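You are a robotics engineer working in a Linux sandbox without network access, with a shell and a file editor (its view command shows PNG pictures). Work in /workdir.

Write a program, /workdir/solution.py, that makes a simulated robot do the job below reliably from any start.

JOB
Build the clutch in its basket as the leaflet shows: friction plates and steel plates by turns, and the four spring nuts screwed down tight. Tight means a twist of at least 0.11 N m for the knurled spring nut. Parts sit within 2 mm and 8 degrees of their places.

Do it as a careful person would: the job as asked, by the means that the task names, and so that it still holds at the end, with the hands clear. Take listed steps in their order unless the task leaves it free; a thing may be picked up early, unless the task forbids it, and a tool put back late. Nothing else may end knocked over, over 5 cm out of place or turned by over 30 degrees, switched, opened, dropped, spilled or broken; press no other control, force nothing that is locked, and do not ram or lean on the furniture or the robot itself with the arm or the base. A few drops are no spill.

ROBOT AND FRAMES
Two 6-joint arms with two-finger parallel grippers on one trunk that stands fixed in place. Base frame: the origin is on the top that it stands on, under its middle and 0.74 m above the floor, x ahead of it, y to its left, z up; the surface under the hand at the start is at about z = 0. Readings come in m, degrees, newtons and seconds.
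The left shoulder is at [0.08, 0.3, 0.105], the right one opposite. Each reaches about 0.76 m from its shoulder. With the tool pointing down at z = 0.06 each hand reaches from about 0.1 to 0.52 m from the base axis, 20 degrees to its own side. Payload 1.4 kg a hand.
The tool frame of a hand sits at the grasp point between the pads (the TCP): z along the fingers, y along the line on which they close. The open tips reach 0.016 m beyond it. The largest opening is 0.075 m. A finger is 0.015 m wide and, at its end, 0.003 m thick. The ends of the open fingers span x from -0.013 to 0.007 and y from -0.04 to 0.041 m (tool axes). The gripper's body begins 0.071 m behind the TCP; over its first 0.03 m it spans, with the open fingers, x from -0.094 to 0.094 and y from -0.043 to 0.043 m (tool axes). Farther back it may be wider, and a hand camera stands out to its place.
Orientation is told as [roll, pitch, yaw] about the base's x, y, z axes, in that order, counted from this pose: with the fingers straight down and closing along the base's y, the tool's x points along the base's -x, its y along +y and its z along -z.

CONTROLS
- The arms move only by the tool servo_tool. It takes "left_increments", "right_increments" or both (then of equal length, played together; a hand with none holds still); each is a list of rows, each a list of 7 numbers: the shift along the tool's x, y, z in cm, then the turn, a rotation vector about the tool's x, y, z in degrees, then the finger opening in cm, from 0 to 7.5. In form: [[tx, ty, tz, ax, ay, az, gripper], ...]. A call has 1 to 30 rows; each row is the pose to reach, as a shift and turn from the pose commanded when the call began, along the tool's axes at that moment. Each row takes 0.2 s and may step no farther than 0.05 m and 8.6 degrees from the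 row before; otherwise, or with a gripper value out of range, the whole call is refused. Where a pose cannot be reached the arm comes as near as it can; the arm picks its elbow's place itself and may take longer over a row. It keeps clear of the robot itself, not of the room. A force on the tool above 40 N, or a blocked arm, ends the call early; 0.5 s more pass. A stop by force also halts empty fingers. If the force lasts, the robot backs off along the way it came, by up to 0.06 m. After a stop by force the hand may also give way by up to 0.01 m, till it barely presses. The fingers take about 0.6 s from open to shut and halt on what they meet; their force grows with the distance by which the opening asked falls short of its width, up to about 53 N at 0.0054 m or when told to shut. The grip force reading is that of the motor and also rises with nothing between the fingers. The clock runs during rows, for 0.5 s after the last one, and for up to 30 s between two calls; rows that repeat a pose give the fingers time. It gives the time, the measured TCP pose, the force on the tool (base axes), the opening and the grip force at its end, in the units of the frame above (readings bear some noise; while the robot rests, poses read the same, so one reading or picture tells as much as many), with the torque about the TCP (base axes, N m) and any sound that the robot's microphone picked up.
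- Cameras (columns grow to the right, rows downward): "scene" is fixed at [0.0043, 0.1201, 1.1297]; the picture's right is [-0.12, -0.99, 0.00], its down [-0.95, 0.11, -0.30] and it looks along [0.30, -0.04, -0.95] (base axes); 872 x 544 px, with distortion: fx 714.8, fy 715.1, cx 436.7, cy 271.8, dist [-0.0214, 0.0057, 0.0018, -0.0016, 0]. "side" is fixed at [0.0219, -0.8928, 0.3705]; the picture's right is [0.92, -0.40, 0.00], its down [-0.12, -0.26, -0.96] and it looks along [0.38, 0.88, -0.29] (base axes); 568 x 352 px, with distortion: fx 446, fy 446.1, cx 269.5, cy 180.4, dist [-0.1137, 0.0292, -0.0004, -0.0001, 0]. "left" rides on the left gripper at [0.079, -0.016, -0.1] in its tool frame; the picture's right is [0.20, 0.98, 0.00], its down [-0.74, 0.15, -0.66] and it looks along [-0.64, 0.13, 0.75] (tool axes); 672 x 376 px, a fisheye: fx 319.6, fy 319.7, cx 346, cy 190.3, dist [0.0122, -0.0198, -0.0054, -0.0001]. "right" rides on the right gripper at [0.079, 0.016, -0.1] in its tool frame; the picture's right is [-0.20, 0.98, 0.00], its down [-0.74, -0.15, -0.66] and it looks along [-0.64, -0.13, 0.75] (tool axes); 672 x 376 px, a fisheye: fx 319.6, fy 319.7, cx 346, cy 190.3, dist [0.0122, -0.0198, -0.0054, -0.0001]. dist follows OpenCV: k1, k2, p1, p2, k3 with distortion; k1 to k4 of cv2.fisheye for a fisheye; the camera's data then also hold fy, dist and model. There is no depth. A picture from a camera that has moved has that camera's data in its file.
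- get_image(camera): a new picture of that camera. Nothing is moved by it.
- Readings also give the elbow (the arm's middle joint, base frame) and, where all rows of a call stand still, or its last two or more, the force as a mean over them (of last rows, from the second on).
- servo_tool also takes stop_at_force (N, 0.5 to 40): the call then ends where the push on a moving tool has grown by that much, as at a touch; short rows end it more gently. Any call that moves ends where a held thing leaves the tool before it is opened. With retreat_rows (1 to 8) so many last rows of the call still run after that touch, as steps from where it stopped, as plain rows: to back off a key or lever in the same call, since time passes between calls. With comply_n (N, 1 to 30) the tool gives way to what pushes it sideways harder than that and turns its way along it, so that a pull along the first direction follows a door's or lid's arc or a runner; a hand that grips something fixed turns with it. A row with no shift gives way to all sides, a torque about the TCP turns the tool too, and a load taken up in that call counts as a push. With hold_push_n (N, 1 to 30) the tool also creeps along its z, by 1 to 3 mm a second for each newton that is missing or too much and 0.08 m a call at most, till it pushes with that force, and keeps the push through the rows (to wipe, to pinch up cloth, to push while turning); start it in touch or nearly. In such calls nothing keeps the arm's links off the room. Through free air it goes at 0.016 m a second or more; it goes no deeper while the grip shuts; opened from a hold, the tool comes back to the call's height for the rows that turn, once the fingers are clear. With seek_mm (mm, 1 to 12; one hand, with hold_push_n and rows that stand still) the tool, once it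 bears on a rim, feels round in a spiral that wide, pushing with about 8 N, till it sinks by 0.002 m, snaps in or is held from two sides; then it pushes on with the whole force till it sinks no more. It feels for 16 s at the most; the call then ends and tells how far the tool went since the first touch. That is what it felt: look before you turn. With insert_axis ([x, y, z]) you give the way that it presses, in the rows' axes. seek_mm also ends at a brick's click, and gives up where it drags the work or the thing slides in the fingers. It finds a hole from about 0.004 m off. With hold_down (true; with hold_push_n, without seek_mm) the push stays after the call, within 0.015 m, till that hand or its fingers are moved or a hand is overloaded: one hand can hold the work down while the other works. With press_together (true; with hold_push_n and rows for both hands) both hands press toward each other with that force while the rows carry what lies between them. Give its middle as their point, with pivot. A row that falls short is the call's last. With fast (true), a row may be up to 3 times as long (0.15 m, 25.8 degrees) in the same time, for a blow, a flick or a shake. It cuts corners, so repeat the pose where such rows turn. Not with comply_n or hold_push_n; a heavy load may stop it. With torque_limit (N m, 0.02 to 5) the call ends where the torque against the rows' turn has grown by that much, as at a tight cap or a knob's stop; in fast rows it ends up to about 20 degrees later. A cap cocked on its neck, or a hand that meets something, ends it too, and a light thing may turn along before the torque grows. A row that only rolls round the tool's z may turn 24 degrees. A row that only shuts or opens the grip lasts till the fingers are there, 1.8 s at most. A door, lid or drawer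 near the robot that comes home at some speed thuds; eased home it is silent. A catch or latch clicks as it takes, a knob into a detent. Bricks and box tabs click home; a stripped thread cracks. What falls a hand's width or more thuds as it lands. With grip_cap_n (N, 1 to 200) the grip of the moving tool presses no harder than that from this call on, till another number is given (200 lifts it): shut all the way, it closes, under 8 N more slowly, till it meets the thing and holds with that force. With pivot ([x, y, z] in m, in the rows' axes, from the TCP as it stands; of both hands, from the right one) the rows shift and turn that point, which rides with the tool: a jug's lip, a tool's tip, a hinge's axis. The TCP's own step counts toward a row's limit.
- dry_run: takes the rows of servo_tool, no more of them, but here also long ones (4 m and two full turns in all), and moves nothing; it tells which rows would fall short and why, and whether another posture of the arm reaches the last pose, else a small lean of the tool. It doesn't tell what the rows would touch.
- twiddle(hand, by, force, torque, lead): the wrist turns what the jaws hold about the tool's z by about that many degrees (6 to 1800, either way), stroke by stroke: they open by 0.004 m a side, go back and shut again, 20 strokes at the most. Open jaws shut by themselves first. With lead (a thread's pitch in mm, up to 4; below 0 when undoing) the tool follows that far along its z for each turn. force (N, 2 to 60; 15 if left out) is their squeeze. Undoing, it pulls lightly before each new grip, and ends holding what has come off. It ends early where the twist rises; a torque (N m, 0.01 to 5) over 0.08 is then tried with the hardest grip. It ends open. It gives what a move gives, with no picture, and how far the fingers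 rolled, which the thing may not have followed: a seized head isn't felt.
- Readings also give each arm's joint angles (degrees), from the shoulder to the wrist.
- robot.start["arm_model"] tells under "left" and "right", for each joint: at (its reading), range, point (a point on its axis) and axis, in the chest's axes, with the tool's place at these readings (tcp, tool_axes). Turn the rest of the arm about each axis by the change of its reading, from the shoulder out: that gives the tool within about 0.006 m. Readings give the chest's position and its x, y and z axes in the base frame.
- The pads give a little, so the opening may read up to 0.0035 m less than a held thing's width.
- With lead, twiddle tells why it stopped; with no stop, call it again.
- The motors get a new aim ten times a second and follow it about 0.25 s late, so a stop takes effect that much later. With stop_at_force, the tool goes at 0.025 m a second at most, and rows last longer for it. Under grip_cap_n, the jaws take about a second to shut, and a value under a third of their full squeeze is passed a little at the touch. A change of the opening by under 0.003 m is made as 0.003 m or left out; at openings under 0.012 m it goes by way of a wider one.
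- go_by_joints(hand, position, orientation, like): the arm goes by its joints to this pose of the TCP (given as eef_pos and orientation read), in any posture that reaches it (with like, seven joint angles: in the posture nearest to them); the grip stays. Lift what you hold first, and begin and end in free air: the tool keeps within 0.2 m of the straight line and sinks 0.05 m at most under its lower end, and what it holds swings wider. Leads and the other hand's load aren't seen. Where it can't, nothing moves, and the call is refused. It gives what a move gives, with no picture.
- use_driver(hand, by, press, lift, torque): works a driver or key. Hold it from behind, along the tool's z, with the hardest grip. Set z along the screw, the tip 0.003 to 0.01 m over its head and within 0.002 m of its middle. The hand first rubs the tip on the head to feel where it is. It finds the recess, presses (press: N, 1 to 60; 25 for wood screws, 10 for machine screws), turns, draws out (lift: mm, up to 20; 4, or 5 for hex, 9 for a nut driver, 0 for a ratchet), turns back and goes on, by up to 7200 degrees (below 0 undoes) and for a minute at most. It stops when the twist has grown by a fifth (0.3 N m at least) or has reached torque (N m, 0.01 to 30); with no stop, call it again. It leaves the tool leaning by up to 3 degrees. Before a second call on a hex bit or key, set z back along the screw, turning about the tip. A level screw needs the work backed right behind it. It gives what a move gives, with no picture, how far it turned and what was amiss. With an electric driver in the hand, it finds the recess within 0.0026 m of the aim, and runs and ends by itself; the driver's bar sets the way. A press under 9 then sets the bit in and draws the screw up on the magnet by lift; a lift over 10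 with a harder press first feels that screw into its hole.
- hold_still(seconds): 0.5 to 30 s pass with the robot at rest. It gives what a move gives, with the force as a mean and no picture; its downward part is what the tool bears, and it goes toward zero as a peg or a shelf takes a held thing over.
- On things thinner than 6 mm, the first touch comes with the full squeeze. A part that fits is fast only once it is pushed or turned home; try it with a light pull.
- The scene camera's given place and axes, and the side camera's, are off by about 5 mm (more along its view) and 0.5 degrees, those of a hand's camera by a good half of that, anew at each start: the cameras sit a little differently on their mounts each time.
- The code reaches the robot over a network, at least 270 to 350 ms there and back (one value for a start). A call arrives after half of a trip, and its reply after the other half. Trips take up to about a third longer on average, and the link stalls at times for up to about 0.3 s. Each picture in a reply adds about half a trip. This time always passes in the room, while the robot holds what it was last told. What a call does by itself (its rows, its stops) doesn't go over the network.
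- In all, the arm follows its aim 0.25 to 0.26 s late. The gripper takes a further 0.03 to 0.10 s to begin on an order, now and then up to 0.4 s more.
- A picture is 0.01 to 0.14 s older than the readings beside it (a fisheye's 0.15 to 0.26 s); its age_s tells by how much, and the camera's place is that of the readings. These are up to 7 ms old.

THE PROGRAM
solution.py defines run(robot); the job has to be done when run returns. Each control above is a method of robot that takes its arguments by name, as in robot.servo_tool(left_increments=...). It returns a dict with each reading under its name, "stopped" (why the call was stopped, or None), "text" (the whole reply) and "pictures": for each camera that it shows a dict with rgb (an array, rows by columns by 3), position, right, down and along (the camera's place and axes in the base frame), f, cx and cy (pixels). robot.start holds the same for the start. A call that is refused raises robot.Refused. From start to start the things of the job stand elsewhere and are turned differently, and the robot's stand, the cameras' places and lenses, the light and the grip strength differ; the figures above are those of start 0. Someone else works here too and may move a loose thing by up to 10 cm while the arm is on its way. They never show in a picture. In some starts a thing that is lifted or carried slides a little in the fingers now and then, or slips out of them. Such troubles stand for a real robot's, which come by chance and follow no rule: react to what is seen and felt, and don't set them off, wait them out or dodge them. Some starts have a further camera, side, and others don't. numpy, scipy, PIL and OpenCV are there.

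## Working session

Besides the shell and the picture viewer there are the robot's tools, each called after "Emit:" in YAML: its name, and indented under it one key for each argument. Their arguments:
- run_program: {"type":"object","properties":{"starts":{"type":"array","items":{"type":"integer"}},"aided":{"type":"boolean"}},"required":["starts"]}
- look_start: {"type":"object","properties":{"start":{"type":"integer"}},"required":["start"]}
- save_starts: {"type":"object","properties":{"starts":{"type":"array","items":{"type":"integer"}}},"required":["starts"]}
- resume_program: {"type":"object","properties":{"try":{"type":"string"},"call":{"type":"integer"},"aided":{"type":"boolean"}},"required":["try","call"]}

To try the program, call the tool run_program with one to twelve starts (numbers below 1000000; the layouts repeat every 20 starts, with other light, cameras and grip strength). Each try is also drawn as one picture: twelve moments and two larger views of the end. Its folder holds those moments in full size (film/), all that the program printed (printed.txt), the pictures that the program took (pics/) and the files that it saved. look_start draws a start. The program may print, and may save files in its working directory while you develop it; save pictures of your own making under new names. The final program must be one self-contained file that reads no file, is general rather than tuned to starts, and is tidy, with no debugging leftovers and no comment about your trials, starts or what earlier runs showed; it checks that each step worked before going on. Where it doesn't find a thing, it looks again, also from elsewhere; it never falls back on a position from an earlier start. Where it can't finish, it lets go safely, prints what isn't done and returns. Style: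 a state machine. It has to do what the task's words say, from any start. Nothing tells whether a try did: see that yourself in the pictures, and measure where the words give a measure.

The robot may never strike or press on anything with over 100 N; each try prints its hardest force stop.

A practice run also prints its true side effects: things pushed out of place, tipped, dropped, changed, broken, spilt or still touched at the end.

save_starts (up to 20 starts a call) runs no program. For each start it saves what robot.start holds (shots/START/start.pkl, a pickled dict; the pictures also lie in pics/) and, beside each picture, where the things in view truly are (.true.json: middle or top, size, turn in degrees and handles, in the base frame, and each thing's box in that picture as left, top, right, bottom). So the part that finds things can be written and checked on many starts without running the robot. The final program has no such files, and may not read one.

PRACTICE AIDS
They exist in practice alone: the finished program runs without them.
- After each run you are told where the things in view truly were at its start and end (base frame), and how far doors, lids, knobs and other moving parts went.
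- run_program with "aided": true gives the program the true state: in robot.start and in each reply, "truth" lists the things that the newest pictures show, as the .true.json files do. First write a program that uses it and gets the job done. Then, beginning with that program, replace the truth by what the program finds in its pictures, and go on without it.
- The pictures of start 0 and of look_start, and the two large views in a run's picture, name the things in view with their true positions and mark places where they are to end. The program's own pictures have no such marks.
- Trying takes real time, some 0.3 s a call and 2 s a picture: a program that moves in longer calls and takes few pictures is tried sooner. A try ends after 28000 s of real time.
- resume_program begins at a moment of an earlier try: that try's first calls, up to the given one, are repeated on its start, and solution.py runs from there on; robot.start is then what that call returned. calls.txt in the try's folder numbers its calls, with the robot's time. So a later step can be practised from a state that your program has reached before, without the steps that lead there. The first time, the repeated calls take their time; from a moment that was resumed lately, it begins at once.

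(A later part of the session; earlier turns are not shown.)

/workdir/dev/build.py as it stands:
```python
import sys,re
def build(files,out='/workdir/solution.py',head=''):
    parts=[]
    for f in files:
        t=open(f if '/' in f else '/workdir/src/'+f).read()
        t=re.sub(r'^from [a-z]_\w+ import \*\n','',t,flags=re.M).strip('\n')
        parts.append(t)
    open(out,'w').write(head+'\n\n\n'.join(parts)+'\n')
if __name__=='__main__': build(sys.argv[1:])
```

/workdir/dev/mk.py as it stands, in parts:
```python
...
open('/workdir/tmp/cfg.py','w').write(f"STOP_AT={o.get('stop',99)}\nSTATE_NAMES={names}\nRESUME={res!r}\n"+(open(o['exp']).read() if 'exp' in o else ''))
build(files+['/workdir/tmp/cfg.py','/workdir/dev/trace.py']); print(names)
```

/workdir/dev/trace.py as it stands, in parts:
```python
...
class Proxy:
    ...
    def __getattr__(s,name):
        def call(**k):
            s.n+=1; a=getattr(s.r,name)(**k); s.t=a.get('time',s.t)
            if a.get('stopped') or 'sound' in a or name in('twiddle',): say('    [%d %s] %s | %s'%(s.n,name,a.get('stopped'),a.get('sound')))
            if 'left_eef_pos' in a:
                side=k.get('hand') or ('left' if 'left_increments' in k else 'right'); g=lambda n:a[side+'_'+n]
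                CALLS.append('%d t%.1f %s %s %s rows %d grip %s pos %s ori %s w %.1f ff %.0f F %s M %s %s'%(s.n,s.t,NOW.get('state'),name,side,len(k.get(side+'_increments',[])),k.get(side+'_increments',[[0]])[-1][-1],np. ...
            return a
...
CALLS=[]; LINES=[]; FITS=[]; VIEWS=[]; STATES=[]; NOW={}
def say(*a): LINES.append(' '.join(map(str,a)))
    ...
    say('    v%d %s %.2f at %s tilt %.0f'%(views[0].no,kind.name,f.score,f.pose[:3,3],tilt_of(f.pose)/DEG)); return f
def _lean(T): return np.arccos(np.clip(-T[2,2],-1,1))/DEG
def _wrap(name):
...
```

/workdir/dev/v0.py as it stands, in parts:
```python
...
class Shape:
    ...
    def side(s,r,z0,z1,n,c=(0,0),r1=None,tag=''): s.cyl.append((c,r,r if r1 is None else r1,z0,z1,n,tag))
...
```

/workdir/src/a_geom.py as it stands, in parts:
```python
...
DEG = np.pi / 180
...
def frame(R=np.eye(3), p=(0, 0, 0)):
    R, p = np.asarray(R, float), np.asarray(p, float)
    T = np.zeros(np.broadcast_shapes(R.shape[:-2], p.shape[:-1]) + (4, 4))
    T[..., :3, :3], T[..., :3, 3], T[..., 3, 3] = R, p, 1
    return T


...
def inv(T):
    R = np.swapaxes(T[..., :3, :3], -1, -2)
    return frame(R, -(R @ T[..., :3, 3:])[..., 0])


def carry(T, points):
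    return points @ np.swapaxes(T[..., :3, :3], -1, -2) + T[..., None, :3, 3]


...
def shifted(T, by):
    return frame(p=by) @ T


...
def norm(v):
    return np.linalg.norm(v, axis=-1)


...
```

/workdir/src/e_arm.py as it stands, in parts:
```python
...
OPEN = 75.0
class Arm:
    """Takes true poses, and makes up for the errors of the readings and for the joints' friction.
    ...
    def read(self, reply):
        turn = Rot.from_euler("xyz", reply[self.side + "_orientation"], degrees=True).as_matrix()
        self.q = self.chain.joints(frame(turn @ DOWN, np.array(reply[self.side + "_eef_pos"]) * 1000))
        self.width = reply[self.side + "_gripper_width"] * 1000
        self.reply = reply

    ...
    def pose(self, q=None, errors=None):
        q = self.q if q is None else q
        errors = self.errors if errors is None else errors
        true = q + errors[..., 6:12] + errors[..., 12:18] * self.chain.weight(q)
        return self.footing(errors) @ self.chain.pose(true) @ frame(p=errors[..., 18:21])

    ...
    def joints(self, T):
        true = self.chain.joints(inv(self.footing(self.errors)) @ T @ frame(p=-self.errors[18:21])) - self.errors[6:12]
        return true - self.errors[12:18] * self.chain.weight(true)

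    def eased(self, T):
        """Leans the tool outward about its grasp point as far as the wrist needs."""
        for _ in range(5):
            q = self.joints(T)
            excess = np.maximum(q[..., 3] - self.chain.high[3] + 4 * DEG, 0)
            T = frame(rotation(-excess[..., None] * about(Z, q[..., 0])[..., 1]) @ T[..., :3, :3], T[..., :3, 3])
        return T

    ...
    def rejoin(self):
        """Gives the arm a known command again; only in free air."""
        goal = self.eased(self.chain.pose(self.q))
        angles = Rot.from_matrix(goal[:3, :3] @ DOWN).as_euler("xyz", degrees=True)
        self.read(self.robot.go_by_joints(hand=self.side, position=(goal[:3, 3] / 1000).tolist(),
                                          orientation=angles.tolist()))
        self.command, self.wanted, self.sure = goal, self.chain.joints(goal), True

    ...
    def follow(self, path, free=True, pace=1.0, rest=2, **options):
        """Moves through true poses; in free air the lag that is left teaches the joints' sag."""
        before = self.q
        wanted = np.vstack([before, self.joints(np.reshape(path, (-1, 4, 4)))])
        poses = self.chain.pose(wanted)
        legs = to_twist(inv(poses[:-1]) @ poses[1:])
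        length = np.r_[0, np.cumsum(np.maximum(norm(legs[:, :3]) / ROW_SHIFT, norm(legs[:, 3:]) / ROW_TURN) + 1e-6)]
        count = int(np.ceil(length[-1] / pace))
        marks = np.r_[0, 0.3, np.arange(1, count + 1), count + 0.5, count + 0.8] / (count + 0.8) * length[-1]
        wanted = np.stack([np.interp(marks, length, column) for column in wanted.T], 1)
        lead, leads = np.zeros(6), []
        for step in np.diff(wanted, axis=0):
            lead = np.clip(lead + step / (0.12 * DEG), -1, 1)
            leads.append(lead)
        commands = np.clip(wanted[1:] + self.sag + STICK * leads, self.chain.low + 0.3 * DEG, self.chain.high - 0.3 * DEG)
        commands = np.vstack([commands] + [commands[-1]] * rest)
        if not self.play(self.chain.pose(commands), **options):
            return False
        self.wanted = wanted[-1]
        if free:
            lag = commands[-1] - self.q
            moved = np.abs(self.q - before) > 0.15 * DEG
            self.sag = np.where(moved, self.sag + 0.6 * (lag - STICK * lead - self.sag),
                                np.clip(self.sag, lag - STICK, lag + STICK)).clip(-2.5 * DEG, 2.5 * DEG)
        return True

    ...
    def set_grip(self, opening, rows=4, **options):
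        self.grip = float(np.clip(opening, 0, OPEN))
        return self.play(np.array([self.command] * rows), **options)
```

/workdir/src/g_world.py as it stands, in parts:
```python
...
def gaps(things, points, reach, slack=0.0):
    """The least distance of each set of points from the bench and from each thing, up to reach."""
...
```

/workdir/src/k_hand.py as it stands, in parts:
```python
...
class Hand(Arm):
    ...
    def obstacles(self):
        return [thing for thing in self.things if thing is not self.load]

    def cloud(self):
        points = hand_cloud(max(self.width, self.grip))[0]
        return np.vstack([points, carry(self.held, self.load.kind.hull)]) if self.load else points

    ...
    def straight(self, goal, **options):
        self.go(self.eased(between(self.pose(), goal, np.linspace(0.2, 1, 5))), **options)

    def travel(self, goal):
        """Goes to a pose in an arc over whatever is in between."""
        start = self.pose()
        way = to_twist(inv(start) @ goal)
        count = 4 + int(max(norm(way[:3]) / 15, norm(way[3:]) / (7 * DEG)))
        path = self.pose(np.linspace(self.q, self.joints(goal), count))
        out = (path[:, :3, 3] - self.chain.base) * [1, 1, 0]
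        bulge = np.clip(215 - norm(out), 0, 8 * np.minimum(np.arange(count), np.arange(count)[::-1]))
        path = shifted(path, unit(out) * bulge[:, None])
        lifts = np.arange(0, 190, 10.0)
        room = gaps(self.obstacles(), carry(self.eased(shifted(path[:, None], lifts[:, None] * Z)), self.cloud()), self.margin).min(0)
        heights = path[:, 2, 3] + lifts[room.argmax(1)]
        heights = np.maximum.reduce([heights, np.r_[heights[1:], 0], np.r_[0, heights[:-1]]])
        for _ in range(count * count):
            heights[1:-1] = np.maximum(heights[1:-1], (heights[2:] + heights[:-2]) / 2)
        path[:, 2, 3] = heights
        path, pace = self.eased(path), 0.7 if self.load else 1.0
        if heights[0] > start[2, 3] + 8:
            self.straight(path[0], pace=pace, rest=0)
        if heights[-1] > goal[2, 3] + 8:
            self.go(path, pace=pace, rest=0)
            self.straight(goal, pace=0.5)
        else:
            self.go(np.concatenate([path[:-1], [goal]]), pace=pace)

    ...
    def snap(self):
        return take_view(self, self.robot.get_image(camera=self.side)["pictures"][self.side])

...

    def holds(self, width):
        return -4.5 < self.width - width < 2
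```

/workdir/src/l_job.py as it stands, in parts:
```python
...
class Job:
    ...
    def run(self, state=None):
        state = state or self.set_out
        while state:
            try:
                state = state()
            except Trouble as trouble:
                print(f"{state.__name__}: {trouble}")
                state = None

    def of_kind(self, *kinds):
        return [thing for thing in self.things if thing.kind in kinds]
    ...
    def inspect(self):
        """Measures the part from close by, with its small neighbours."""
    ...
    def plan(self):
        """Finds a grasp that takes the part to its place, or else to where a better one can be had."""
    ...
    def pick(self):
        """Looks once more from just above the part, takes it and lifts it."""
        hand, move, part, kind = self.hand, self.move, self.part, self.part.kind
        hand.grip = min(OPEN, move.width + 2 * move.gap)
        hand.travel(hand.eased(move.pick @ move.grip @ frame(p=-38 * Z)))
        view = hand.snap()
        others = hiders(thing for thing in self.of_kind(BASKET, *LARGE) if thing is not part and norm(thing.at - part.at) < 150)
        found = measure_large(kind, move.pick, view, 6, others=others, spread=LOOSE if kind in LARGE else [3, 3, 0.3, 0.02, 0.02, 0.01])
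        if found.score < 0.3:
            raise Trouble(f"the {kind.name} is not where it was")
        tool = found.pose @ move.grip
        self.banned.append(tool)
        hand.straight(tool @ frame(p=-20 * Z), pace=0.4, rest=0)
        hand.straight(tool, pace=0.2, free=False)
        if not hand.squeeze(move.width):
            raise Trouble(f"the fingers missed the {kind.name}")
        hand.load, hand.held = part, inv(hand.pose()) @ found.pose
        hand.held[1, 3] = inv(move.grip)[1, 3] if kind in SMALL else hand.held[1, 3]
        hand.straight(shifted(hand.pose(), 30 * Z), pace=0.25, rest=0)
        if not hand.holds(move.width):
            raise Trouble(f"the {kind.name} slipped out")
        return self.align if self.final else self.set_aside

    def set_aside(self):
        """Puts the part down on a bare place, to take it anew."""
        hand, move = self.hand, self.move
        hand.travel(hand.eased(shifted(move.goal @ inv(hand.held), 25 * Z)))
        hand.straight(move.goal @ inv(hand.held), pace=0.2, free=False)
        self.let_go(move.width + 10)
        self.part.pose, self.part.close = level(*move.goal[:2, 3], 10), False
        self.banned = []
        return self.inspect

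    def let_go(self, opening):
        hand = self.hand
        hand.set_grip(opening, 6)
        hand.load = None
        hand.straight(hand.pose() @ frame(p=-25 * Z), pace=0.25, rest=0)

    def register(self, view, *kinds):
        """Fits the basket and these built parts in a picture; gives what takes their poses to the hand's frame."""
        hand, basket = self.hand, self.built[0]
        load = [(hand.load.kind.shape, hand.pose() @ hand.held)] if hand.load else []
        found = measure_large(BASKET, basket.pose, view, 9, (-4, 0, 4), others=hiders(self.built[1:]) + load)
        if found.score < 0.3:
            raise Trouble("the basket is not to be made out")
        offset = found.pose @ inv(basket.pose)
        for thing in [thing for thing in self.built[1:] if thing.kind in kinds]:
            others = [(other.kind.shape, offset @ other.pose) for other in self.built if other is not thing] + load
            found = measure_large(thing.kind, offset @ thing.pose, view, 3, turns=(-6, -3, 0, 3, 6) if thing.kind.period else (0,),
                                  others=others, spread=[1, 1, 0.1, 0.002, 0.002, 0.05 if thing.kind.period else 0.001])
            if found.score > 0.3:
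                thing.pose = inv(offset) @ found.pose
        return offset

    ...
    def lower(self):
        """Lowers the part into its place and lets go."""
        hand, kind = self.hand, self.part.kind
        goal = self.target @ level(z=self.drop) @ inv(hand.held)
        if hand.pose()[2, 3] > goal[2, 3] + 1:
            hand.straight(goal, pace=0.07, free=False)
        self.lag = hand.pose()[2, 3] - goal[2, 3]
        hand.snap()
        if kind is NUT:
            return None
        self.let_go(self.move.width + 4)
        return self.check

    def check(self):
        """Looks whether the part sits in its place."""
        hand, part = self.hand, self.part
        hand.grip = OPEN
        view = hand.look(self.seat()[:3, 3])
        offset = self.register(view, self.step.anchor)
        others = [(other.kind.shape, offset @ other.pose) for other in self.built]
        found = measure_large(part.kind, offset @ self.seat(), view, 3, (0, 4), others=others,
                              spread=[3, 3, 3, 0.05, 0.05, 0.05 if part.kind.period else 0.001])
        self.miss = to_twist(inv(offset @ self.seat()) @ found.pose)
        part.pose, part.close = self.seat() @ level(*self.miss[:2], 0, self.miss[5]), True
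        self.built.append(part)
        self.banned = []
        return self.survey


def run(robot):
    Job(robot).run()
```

View /workdir/tmp/a.png

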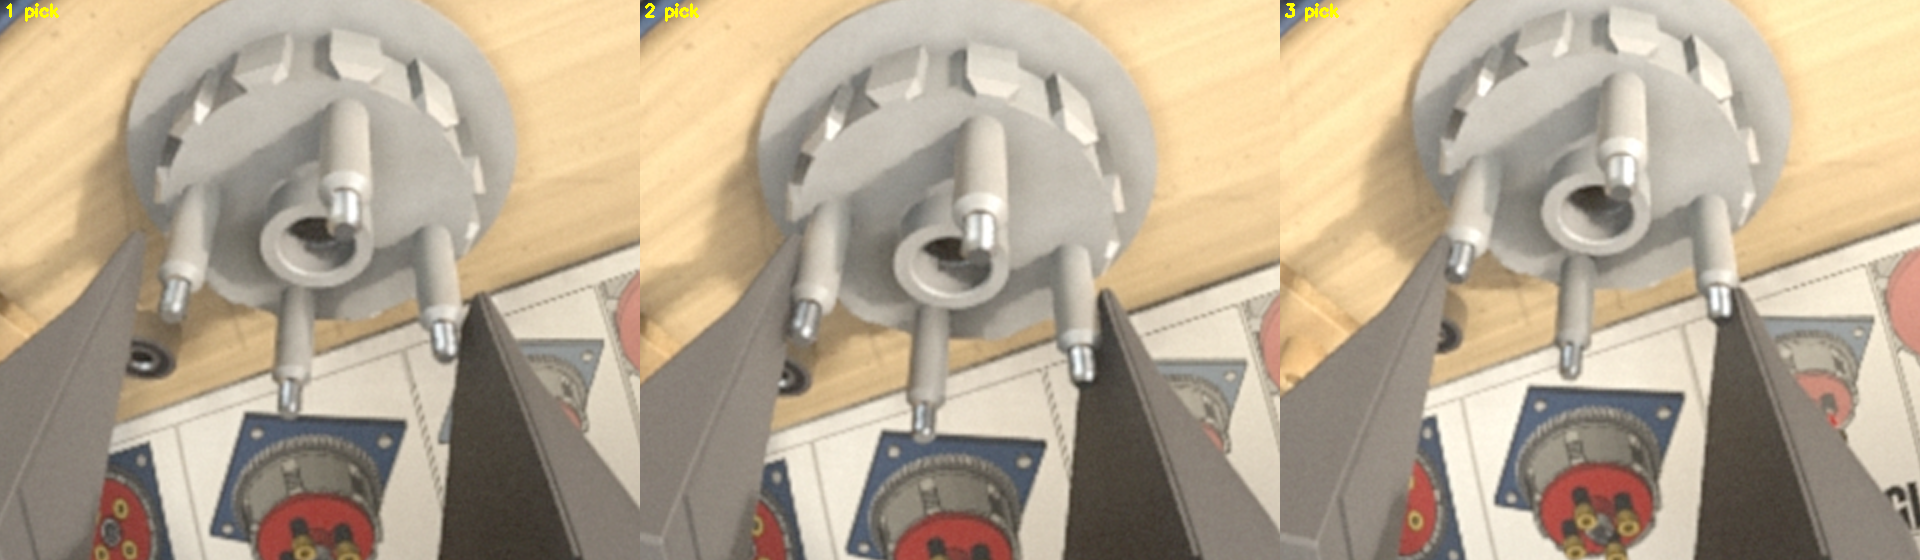

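```bash
cd /workdir; python3 - <<'E'
p='dev/trace.py'; t=open(p).read()
t=t.replace('''def _lean(T)''','''_play=Arm.play
def _logplay(s,c,**k):
    r=_play(s,c,**k); CALLS[-1]+=' LAG %s q %s sag %s'%(c[-1,:3,3]-s.chain.pose(s.q)[:3,3],(s.chain.joints(c[-1])-s.q)/DEG,s.sag/DEG); return r
Arm.play=_logplay
def _lean(T)''')
t=t.replace("""'%d t%.1f %s %s %s rows %d grip %s pos %s ori %s w %.1f ff %.0f F %s M %s %s'%(s.n,s.t,NOW.get('state'),name,side,""","""'%d t%.1f %s %s %s r%d g%.2f %s %s w %.1f ff %.0f F %s M %s %s'%(s.n,s.t,NOW.get('state'),name[:5],side[0],""")
open(p,'w').write(t)
E
cat > tmp/e.py <<'E'
def experiment(job):
    hand=job.hand
    for k in range(4):
        try:
            job.pick(); hand.straight(shifted(hand.pose(),30*Z),pace=.3); hand.snap(); hand.straight(shifted(hand.pose(),-57*Z),pace=.3,free=False)
        except Trouble as e: say(e)
        hand.set_grip(75,5); hand.load=None; hand.straight(shifted(hand.pose(),50*Z)); hand.rejoin()
        job.inspect(); job.banned=[]; job.plan()
E
python3 dev/mk.py resume=011_start0:81 state=pick exp=tmp/e.py
```

```text
resume at (81, 'pick', 2)
['align', 'calibrate', 'check', 'choose', 'inspect', 'lower', 'pick', 'plan', 'set_aside', 'set_out', 'survey']
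```

Emit:
resume_program:
  try: "011_start0"
  call: 81

```text
start 0: the program ran to its end; ended at 354 s after 60 calls; force stops 0; side effects: none; picture: runs/013_start0/film.png
truly, at the start (base frame, m): clutch basket middle [0.31, 0.06, 0.035], turned -90.0 degrees; hub spacer middle [0.568, 0.337, 0.004], turned 127.0 degrees; clutch hub middle [0.466, 0.07, 0.032], turned -87.0 degrees; friction plate middle [0.286, 0.476, 0.019], turned -92.0 degrees; steel plate middle [0.296, -0.182, 0.018], turned -89.0 degrees; friction plate middle [0.28, 0.332, 0.019], turned -92.0 degrees; steel plate middle [0.298, -0.326, 0.018], turned -89.0 degrees; friction plate middle [0.43, 0.471, 0.019], turned -92.0 degrees; steel plate middle [0.44, -0.18, 0.018], turned -89.0 degrees; friction plate middle [0.424, 0.327, 0.019], turned -92.0 degrees; red pressure plate middle [0.441, -0.401, 0.021], turned -87.0 degrees; lifter bearing middle [0.497, -0.023, 0.006], turned -103.0 degrees; lifter pin middle [0.322, -0.05, 0.013], turned -128.0 degrees; clutch spring middle [0.224, 0.222, 0.02], turned -34.0 degrees; clutch spring middle [0.203, 0.059, 0.011], turned 91.0 degrees; clutch spring middle [0.315, 0.21, 0.02], turned -26.0 degrees
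truly, at the end (base frame, m): clutch basket middle [0.31, 0.06, 0.035], turned -90.0 degrees; hub spacer middle [0.31, 0.06, 0.036], turned -11.0 degrees; clutch hub middle [0.46, 0.069, 0.032], turned -87.0 degrees; friction plate middle [0.286, 0.476, 0.019], turned -92.0 degrees; steel plate middle [0.296, -0.182, 0.018], turned -89.0 degrees; friction plate middle [0.28, 0.332, 0.019], turned -92.0 degrees; steel plate middle [0.298, -0.326, 0.018], turned -89.0 degrees; friction plate middle [0.43, 0.471, 0.019], turned -92.0 degrees; steel plate middle [0.44, -0.18, 0.018], turned -89.0 degrees; friction plate middle [0.424, 0.327, 0.019], turned -92.0 degrees; red pressure plate middle [0.441, -0.401, 0.021], turned -87.0 degrees; lifter bearing middle [0.497, -0.023, 0.006], turned -103.0 degrees; lifter pin middle [0.322, -0.05, 0.013], turned -128.0 degrees; clutch spring middle [0.224, 0.222, 0.02], turned -34.0 degrees; clutch spring middle [0.203, 0.059, 0.011], turned 91.0 degrees; clutch spring middle [0.315, 0.21, 0.02], turned -26.0 degrees
```

```bash
cd /workdir; head -24 runs/013*/moves.txt | cut -c1-250; grep -v '^    v' runs/013*/trace.txt
```

```text
82 t223.3 pick servo l r23 g7.50 [462.4  78.   91.2] [0.4, -11.2, -41.4] w 74.6 ff 0 F [-2.4, 2.4, -1.0] M [-0.03, 0.09, -0.01]  LAG [ 0.5 -1.2 -3.5] q [-0.2  0.4  0.2 -0.4  0.2 -0.3] sag [-0.   0.3 -0.2  0.2 -0.3 -0.1]
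84 t225.8 pick servo l r5 g7.50 [463.4  79.3  75.1] [-0.6, -6.4, -41.3] w 74.6 ff 0 F [-7.6, 3.9, -2.2] M [-0.04, -0.03, 0.06]  LAG [ 0.1  0.4 -3.5] q [-0.1  0.7 -0.5  0.3  0.3 -0.1] sag [ 0.   0.   0.2 -0.  -0.2 -0. ]
85 t228.4 pick servo l r9 g7.50 [465.7  75.6  56.7] [-0.3, -6.5, -41.5] w 74.6 ff 0 F [-2.8, 2.3, 0.2] M [0.01, 0.01, -0.01]  LAG [-1.3 -0.5 -4.4] q [-0.2  0.4  0.3 -0.1  0.2  0.4] sag [-0.1  0.1 -0.   0.1 -0.   0. ]
86 t229.8 pick servo l r2 g7.00 [465.6  75.4  56.5] [-0.3, -6.5, -41.6] w 69.6 ff 0 F [-3.8, 3.4, -0.8] M [-0.03, 0.0, -0.04]  LAG [-1.2 -0.3 -4.2] q [-0.2  0.4  0.2 -0.1  0.2  0.5] sag [-0.1  0.1 -0.   0.1 -0.   0. ]
87 t231.7 pick servo l r4 g0.00 [465.6  75.6  56.6] [-0.2, -6.4, -41.3] w 67.0 ff 53 F [-5.7, 4.1, 0.4] M [-0.19, -0.04, -0.01]  LAG [-1.2 -0.5 -4.3] q [-0.1  0.3  0.5 -0.3  0.1  0.2] sag [-0.1  0.1 -0.   0.1 -0.   0. ]
88 t234.2 pick servo l r8 g0.00 [463.7  77.5  70.4] [0.2, -8.6, -41.2] w 67.0 ff 53 F [9.0, -4.7, -0.6] M [0.05, 0.1, 0.0]  LAG [ 2.  -1.9 16.7] q [-0.1 -2.3  0.3 -0.6  0.1  0. ] sag [-0.1  0.1 -0.   0.1 -0.   0. ]
89 t236.8 pick servo l r9 g0.00 [462.   78.3  93. ] [0.3, -9.0, -41.2] w 67.0 ff 53 F [4.2, -1.0, -1.3] M [0.02, 0.08, 0.01]  LAG [ 2.5 -1.2 17.8] q [ 0.  -1.8 -1.   0.1 -0.  -0.1] sag [-0.1 -1.  -0.  -0.2 -0.   0. ]
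91 t240.4 pick servo l r11 g0.00 [462.7  76.7  55.6] [0.4, -10.6, -41.3] w 67.0 ff 53 F [4.8, -1.6, 4.3] M [0.04, 0.29, -0.05]  LAG [ 2.  -2.3 -4.5] q [-0.2 -0.   1.  -1.7  0.3  0.2] sag [-0.1 -1.2 -0.8  0.1 -0.   0. ]
92 t242.4 pick servo l r5 g7.50 [464.7  75.4  55.6] [0.5, -11.1, -41.3] w 74.9 ff 0 F [1.1, 1.1, 1.5] M [0.03, 0.07, 0.01]  LAG [ 0.  -1.  -4.5] q [-0.2 -0.1  1.1 -1.2  0.3  0.2] sag [-0.1 -1.2 -0.8  0.1 -0.   0. ]
93 t244.7 pick servo l r7 g7.50 [466.7  75.3 115.9] [0.8, -12.8, -41.3] w 74.9 ff 0 F [-2.0, 1.1, -0.7] M [-0.03, 0.0, -0.01]  LAG [-0.1 -0.5 -0.4] q [-0.1  0.5 -0.8  0.5  0.  -0.1] sag [-0.1 -1.2 -0.8  0.1 -0.   0. ]
94 t245.8 pick go_by l r0 g0.00 [466.5  75.2 108.1] [0.9, -13.1, -41.3] w 74.9 ff 0 F [-1.0, 0.4, -0.8] M [-0.04, -0.04, 0.01] 
95 t251.4 inspect servo l r23 g7.50 [468.5  91.1  90.9] [-3.2, 21.8, 74.7] w 74.9 ff 0 F [-0.4, 0.0, -2.1] M [0.06, -0.03, -0.02]  LAG [ 1.2 -0.3  5.6] q [ 0.2 -0.7  0.2 -0.3 -0.7  0.2] sag [-0.1 -0.5 -0.6  0.2 -0.   0. ]
97 t257.3 pick servo l r22 g7.50 [460.4  80.1  96.4] [0.1, -10.1, -40.9] w 74.9 ff 0 F [-5.7, 3.8, -1.8] M [-0.05, 0.01, 0.02]  LAG [ 1.3 -1.2 -3.3] q [-0.2  0.6 -0.2 -0.3  0.2 -0.2] sag [-0.  -0.3 -0.3  0.  -0.2 -0. ]
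99 t259.7 pick servo l r5 g7.50 [461.6  77.8  79.4] [-0.6, -7.0, -41.0] w 74.9 ff 0 F [-1.3, 1.9, 1.1] M [0.02, 0.01, 0.02]  LAG [-0.  -1.2 -5.8] q [-0.2  1.6 -1.5  0.8  0.1 -0. ] sag [ 0.  -0.1 -0.1 -0.2 -0.1  0. ]
100 t262.4 pick servo l r9 g7.50 [463.9  76.   52.5] [-0.8, -5.8, -40.9] w 74.9 ff 0 F [-2.6, 0.8, 0.5] M [0.02, 0.01, -0.01]  LAG [-0.6 -0.8 -3.8] q [-0.2  0.6 -0.2  0.   0.2  0.3] sag [ 0.   0.6 -0.7  0.3 -0.1  0. ]
101 t263.9 pick servo l r2 g7.00 [463.5  76.   52.2] [-0.8, -5.6, -41.0] w 70.0 ff 0 F [-5.7, 2.5, -0.9] M [-0.04, -0.01, -0.03]  LAG [-0.2 -0.8 -3.5] q [-0.1  0.4  0.1 -0.2  0.2  0.3] sag [ 0.   0.6 -0.7  0.3 -0.1  0. ]
102 t265.7 pick servo l r4 g0.00 [463.5  76.1  52.2] [-0.7, -5.6, -41.0] w 67.3 ff 53 F [-1.5, 1.3, 0.2] M [-0.24, -0.09, -0.05]  LAG [-0.2 -0.9 -3.5] q [-0.1  0.5 -0.  -0.2  0.1  0.3] sag [ 0.   0.6 -0.7  0.3 -0.1  0. ]
103 t268.4 pick servo l r8 g0.00 [461.7  77.6  66. ] [-0.4, -7.8, -40.9] w 67.3 ff 54 F [-4.4, 3.1, -6.4] M [-0.01, -0.01, -0.02]  LAG [ 3.2 -1.6 16.2] q [-0.  -1.9 -0.3 -0.3  0.1  0. ] sag [ 0.   0.6 -0.7  0.3 -0.1  0. ]
104 t271.0 pick servo l r9 g0.00 [460.9  78.7  88.6] [-0.4, -8.3, -40.8] w 67.3 ff 53 F [3.7, -1.1, -4.1] M [0.0, 0.01, 0.02]  LAG [ 2.7 -1.6 17.3] q [-0.  -1.8 -0.8 -0.1 -0.  -0. ] sag [ 0.  -0.6 -0.7  0.1 -0.1  0. ]
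106 t274.6 pick servo l r11 g0.00 [461.   77.3  50.7] [-0.3, -9.7, -40.8] w 67.3 ff 53 F [5.4, -3.3, 4.3] M [-0.01, 0.3, -0.03]  LAG [ 3.3 -2.4 -4.9] q [-0.1  0.2  0.8 -1.8  0.1  0.1] sag [ 0.  -1.  -0.9  0.1 -0.1  0. ]
107 t276.6 pick servo l r5 g7.50 [462.   76.6  48. ] [-0.2, -10.2, -40.8] w 74.9 ff 0 F [-2.8, 1.7, -0.9] M [0.01, 0.03, -0.05]  LAG [ 2.3 -1.7 -2.2] q [-0.1  0.5 -0.4 -0.4  0.1  0.1] sag [ 0.  -1.  -0.9  0.1 -0.1  0. ]
108 t278.9 pick servo l r7 g7.50 [464.3  76.9 108.4] [0.0, -11.7, -40.8] w 74.9 ff 0 F [-4.5, 2.7, -2.9] M [-0.01, -0.09, -0.04]  LAG [ 0.5 -0.8 -0.9] q [-0.   0.2 -0.2 -0.  -0.   0. ] sag [ 0.  -1.  -0.9  0.1 -0.1  0. ]
109 t280.0 pick go_by l r0 g0.00 [464.3  77.1 102.3] [0.0, -11.8, -40.7] w 74.9 ff 0 F [7.7, -3.9, 2.3] M [0.05, 0.03, 0.02] 
110 t285.5 inspect servo l r23 g7.50 [468.   92.7  91.1] [-3.7, 22.2, 74.7] w 74.9 ff 0 F [3.3, -1.1, 0.1] M [0.05, -0.01, -0.04]  LAG [0.6 0.  4.9] q [ 0.1 -0.5 -0.1  0.  -0.4  0.3] sag [-0.1 -0.6 -0.3 -0.1 -0.1  0. ]
81 t0 pick 
    width 67.0 held [ 8.3  0.3 57.3]
94 t246 inspect 
96 t251 plan 
    left final cost 0.1 at [472.5  67.8  -0.3] tilt 0 lean 10/10 goal z 41 gap 4 held [ 8.2  0.  56.3] 0s
96 t251 pick 
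    width 67.3 held [ 6.7  0.1 53. ]
109 t280 inspect 
111 t286 plan 
    left final cost 0.1 at [470.7  68.1  -0.1] tilt 0 lean 10/10 goal z 41 gap 4 held [ 8.2  0.  56.3] 0s
111 t286 pick 
    width 67.0 held [ 7.  -0.5 54.8]
124 t314 inspect 
126 t320 plan 
    left final cost 0.1 at [470.4  68.   -0. ] tilt 0 lean 10/10 goal z 41 gap 4 held [ 8.2  0.  56.3] 0s
126 t320 pick 
    width 67.0 held [ 7.9  0.3 55.7]
139 t348 inspect 
141 t354 plan 
    left final cost 0.1 at [469.4  67.2  -0.3] tilt 0 lean 10/10 goal z 41 gap 4 held [ 8.2  0.  56.3] 0s
```

```bash
cd /workdir; python3 - <<'E'
p='src/e_arm.py'; t=open(p).read()
t=t.replace("        if free:\n","        if free and rest:\n")
open(p,'w').write(t)
p='src/k_hand.py'; t=open(p).read()
t=t.replace('''    def travel(self, goal):''','''    def arrive(self, goal, pace=0.2):
        """Goes straight to a pose, and makes up what it has fallen short by; gives what is left."""
        self.straight(goal, pace=pace, free=False)
        for _ in range(2):
            if norm(goal[:3, 3] - self.pose()[:3, 3]) > 1.3:
                self.straight(goal, pace=pace)
        return goal[:3, 3] - self.pose()[:3, 3]

    def travel(self, goal):''')
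t=t.replace('''        room = gaps(self.obstacles(), carry(self.eased(shifted(path[:, None], lifts[:, None] * Z)), self.cloud()), self.margin).min(0)
''','''        raised = self.eased(shifted(path[:, None], lifts[:, None] * Z))
        room = gaps(self.obstacles(), carry(raised, self.cloud()), self.margin + 6 * bool(self.load)).min(0)
''')
t=t.replace('''    def holds(self, width):
        return -4.5 < self.width - width < 2
''','''    def holds(self, width):
        return self.grip == 0 and -4.5 < self.width - width < 2

    def take(self, thing, pose):
        self.load, self.held, self.bare_sag = thing, inv(self.pose()) @ pose, self.sag

    def let_go(self, opening):
        """Opens the fingers and draws them straight back."""
        self.set_grip(opening, 6)
        if self.load:
            self.load, self.sag = None, self.bare_sag
        self.straight(self.pose() @ frame(p=-25 * Z), pace=0.25)
''')
open(p,'w').write(t)
p='src/l_job.py'; t=open(p).read()
t=t.replace('''                print(f"{state.__name__}: {trouble}")
                state = None
''','''                print(f"{state.__name__}: {trouble}")
                self.troubles += 1
                state = self.recover if self.troubles < 4 and self.built else None
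''')
t=t.replace('''        hand.straight(tool @ frame(p=-20 * Z), pace=0.4, rest=0)
        hand.straight(tool, pace=0.2, free=False)
''','''        hand.straight(tool @ frame(p=-18 * Z), pace=0.4)
        hand.arrive(tool)
''')
t=t.replace("        hand.load, hand.held = part, inv(hand.pose()) @ found.pose\n","        hand.take(part, found.pose)\n")
t=t.replace("hand.straight(shifted(hand.pose(), 30 * Z), pace=0.25, rest=0)","hand.straight(shifted(hand.pose(), 35 * Z), pace=0.25)")
t=t.replace('''        hand.straight(move.goal @ inv(hand.held), pace=0.2, free=False)
        self.let_go(move.width + 10)''','''        hand.arrive(move.goal @ inv(hand.held))
        hand.let_go(move.width + 10)''')
t=t[:t.index("    def let_go")]+t[t.index("    def register"):]
t=t.replace("self.let_go(self.move.width + 4)","hand.let_go(self.move.width + 4)")
t=t.replace('''        self.built.append(part)
        self.banned = []
        return self.survey
''','''        self.built.append(part)
        self.banned, self.troubles = [], 0
        return self.survey

    def recover(self):
        """Gets the hand free and clear, to start the step anew."""
        hand = self.hand
        if hand.load and hand.holds(self.move.width):
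            hand.straight(shifted(hand.pose(), 30 * Z), pace=0.25)
            hand.rejoin()
            return self.align if self.final else self.set_aside
        hand.let_go(min(OPEN, max(hand.width, self.move.width) + 8) if hand.grip == 0 else hand.grip)
        hand.straight(shifted(hand.pose(), 30 * Z))
        hand.rejoin()
        self.part.close = False
        return self.survey
''')
open(p,'w').write(t)
E
python3 dev/mk.py
```

```text
['align', 'calibrate', 'check', 'choose', 'inspect', 'lower', 'pick', 'plan', 'recover', 'set_aside', 'set_out', 'survey']
```

Emit:
run_program:
  starts: [0,1,2]

```text
start 0: the program ran to its end; ended at 2337 s after 1055 calls; force stops 0; side effects: spring nut is still touched; picture: runs/014_start0/film.png
truly, at the start (base frame, m): clutch basket middle [0.31, 0.06, 0.035], turned -90.0 degrees; hub spacer middle [0.568, 0.337, 0.004], turned 127.0 degrees; clutch hub middle [0.466, 0.07, 0.032], turned -87.0 degrees; friction plate middle [0.286, 0.476, 0.019], turned -92.0 degrees; steel plate middle [0.296, -0.182, 0.018], turned -89.0 degrees; friction plate middle [0.28, 0.332, 0.019], turned -92.0 degrees; steel plate middle [0.298, -0.326, 0.018], turned -89.0 degrees; friction plate middle [0.43, 0.471, 0.019], turned -92.0 degrees; steel plate middle [0.44, -0.18, 0.018], turned -89.0 degrees; friction plate middle [0.424, 0.327, 0.019], turned -92.0 degrees; red pressure plate middle [0.441, -0.401, 0.021], turned -87.0 degrees; lifter bearing middle [0.497, -0.023, 0.006], turned -103.0 degrees; lifter pin middle [0.322, -0.05, 0.013], turned -128.0 degrees; clutch spring middle [0.224, 0.222, 0.02], turned -34.0 degrees; clutch spring middle [0.203, 0.059, 0.011], turned 91.0 degrees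; clutch spring middle [0.315, 0.21, 0.02], turned -26.0 degrees
truly, at the end (base frame, m): clutch basket middle [0.31, 0.06, 0.035], turned -90.0 degrees; hub spacer middle [0.31, 0.06, 0.036], turned 45.0 degrees; clutch hub middle [0.31, 0.06, 0.072], turned -86.0 degrees; steel plate middle [0.31, 0.06, 0.048], turned -177.0 degrees; friction plate middle [0.31, 0.061, 0.051], turned -90.0 degrees; steel plate middle [0.309, 0.06, 0.053], turned -177.0 degrees; friction plate middle [0.31, 0.06, 0.061], turned -91.0 degrees; steel plate middle [0.31, 0.061, 0.059], turned -175.0 degrees; friction plate middle [0.31, 0.061, 0.056], turned -90.0 degrees; red pressure plate middle [0.31, 0.061, 0.075], turned 4.0 degrees; lifter bearing middle [0.31, 0.061, 0.087], turned 153.0 degrees; lifter pin middle [0.31, 0.061, 0.093], turned 89.0 degrees; clutch spring middle [0.329, 0.083, 0.082], turned -169.0 degrees; clutch spring middle [0.291, 0.038, 0.082], turned 36.0 degrees; clutch spring middle [0.288, 0.079, 0.082], turned 47.0 degrees; clutch spring middle [0.332, 0.042, 0.082], turned -140.0 degrees
pick: the right arm stopped short: stopped in row 10 (right hand): the held thing left the tool; the commanded pose is now the measured one
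align: the pin could not be lined up
align: the spring could not be lined up
align: the spring could not be lined up
align: the spring could not be lined up
align: the spring could not be lined up
align: the nut could not be lined up

start 1: the program ran to its end; ended at 2289 s after 1055 calls; force stops 0; side effects: none; picture: runs/014_start1/film.png
truly, at the start (base frame, m): clutch basket middle [0.305, -0.037, 0.035], turned -91.0 degrees; hub spacer middle [0.101, 0.032, 0.004], turned 13.0 degrees; clutch hub middle [0.466, 0.004, 0.032], turned -92.0 degrees; friction plate middle [0.289, 0.35, 0.019], turned -92.0 degrees; steel plate middle [0.263, -0.316, 0.018], turned -92.0 degrees; friction plate middle [0.284, 0.206, 0.019], turned -92.0 degrees; steel plate middle [0.259, -0.459, 0.018], turned -92.0 degrees; friction plate middle [0.433, 0.344, 0.019], turned -92.0 degrees; steel plate middle [0.407, -0.32, 0.018], turned -92.0 degrees; friction plate middle [0.428, 0.2, 0.019], turned -92.0 degrees; red pressure plate middle [0.424, -0.442, 0.027], turned -101.0 degrees; lifter bearing middle [0.407, -0.222, 0.015], turned -92.0 degrees; lifter pin middle [0.207, -0.217, 0.022], turned -13.0 degrees; clutch spring middle [0.185, 0.04, 0.011], turned -53.0 degrees; clutch spring middle [0.283, 0.108, 0.02], turned -92.0 degrees; clutch spring middle [0.321, 0.064, 0.011], turned -12.0 degrees
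truly, at the end (base frame, m): clutch basket middle [0.305, -0.037, 0.035], turned -91.0 degrees; clutch hub middle [0.305, -0.037, 0.072], turned -91.0 degrees; friction plate middle [0.305, -0.038, 0.051], turned 149.0 degrees; steel plate middle [0.305, -0.037, 0.053], turned 177.0 degrees; friction plate middle [0.305, -0.037, 0.046], turned -151.0 degrees; steel plate middle [0.306, -0.037, 0.048], turned -1.0 degrees; friction plate middle [0.305, -0.038, 0.056], turned -91.0 degrees; steel plate middle [0.304, -0.038, 0.059], turned 178.0 degrees; friction plate middle [0.305, -0.037, 0.061], turned -91.0 degrees; red pressure plate middle [0.305, -0.037, 0.075], turned -91.0 degrees; lifter bearing middle [0.305, -0.037, 0.087], turned -52.0 degrees; lifter pin middle [0.305, -0.037, 0.093], turned 1.0 degrees; clutch spring middle [0.285, -0.017, 0.082], turned -119.0 degrees; clutch spring middle [0.283, -0.058, 0.082], turned -59.0 degrees; clutch spring middle [0.325, -0.057, 0.082], turned -31.0 degrees; clutch spring middle [0.367, 0.061, 0.008], turned 176.0 degrees
align: the friction plate could not be lined up
align: the friction plate could not be lined up
align: the pressure plate could not be lined up
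plan: no way to grasp the pin
inspect: the pin is not where it was
inspect: the pin is not where it was
align: the spring could not be lined up
align: the spring could not be lined up
inspect: the spring is not where it was
inspect: the spring is not where it was
inspect: the spring is not where it was
inspect: the spring is not where it was

start 2: the program ran to its end; ended at 960 s after 413 calls; force stops 0; side effects: fibre plate is still touched; plain plate is still touched; picture: runs/014_start2/film.png
truly, at the start (base frame, m): clutch basket middle [0.265, 0.072, 0.035], turned -3.0 degrees; hub spacer middle [0.596, 0.368, 0.004], turned 179.0 degrees; clutch hub middle [0.47, 0.06, 0.032], turned -90.0 degrees; friction plate middle [0.279, 0.438, 0.019], turned -90.0 degrees; steel plate middle [0.282, -0.196, 0.018], turned -96.0 degrees; friction plate middle [0.278, 0.294, 0.019], turned -90.0 degrees; steel plate middle [0.268, -0.339, 0.018], turned -96.0 degrees; friction plate middle [0.423, 0.437, 0.019], turned -90.0 degrees; steel plate middle [0.425, -0.21, 0.018], turned -96.0 degrees; friction plate middle [0.422, 0.293, 0.019], turned -90.0 degrees; red pressure plate middle [0.475, -0.386, 0.022], turned 102.0 degrees; lifter bearing middle [0.487, -0.031, 0.006], turned -159.0 degrees; lifter pin middle [0.473, 0.141, 0.013], turned -136.0 degrees; clutch spring middle [0.151, 0.147, 0.011], turned 110.0 degrees; clutch spring middle [0.281, 0.196, 0.02], turned -90.0 degrees; clutch spring middle [0.327, 0.195, 0.02], turned -90.0 degrees
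truly, at the end (base frame, m): clutch basket middle [0.265, 0.072, 0.035], turned -3.0 degrees; hub spacer middle [0.265, 0.072, 0.036], turned -97.0 degrees; clutch hub middle [0.265, 0.072, 0.072], turned 112.0 degrees; friction plate middle [0.265, 0.072, 0.046], turned 177.0 degrees; steel plate middle [0.265, 0.072, 0.048], turned -70.0 degrees; friction plate middle [0.267, 0.074, 0.071], turned 111.0 degrees; steel plate middle [0.264, 0.073, 0.053], turned 21.0 degrees; friction plate middle [0.423, 0.437, 0.019], turned -90.0 degrees; steel plate middle [0.264, 0.072, 0.08], turned 20.0 degrees; friction plate middle [0.265, 0.072, 0.051], turned -63.0 degrees; red pressure plate middle [0.475, -0.386, 0.022], turned 102.0 degrees; lifter bearing middle [0.487, -0.031, 0.006], turned -159.0 degrees; lifter pin middle [0.473, 0.141, 0.013], turned -136.0 degrees; clutch spring middle [0.151, 0.147, 0.011], turned 110.0 degrees; clutch spring middle [0.281, 0.196, 0.02], turned -90.0 degrees; clutch spring middle [0.327, 0.195, 0.02], turned -90.0 degrees
align: the right arm stopped short: out of its reach
align: the right arm stopped short: out of its reach
align: the right arm stopped short: out of its reach
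align: the right arm stopped short: out of its reach
```

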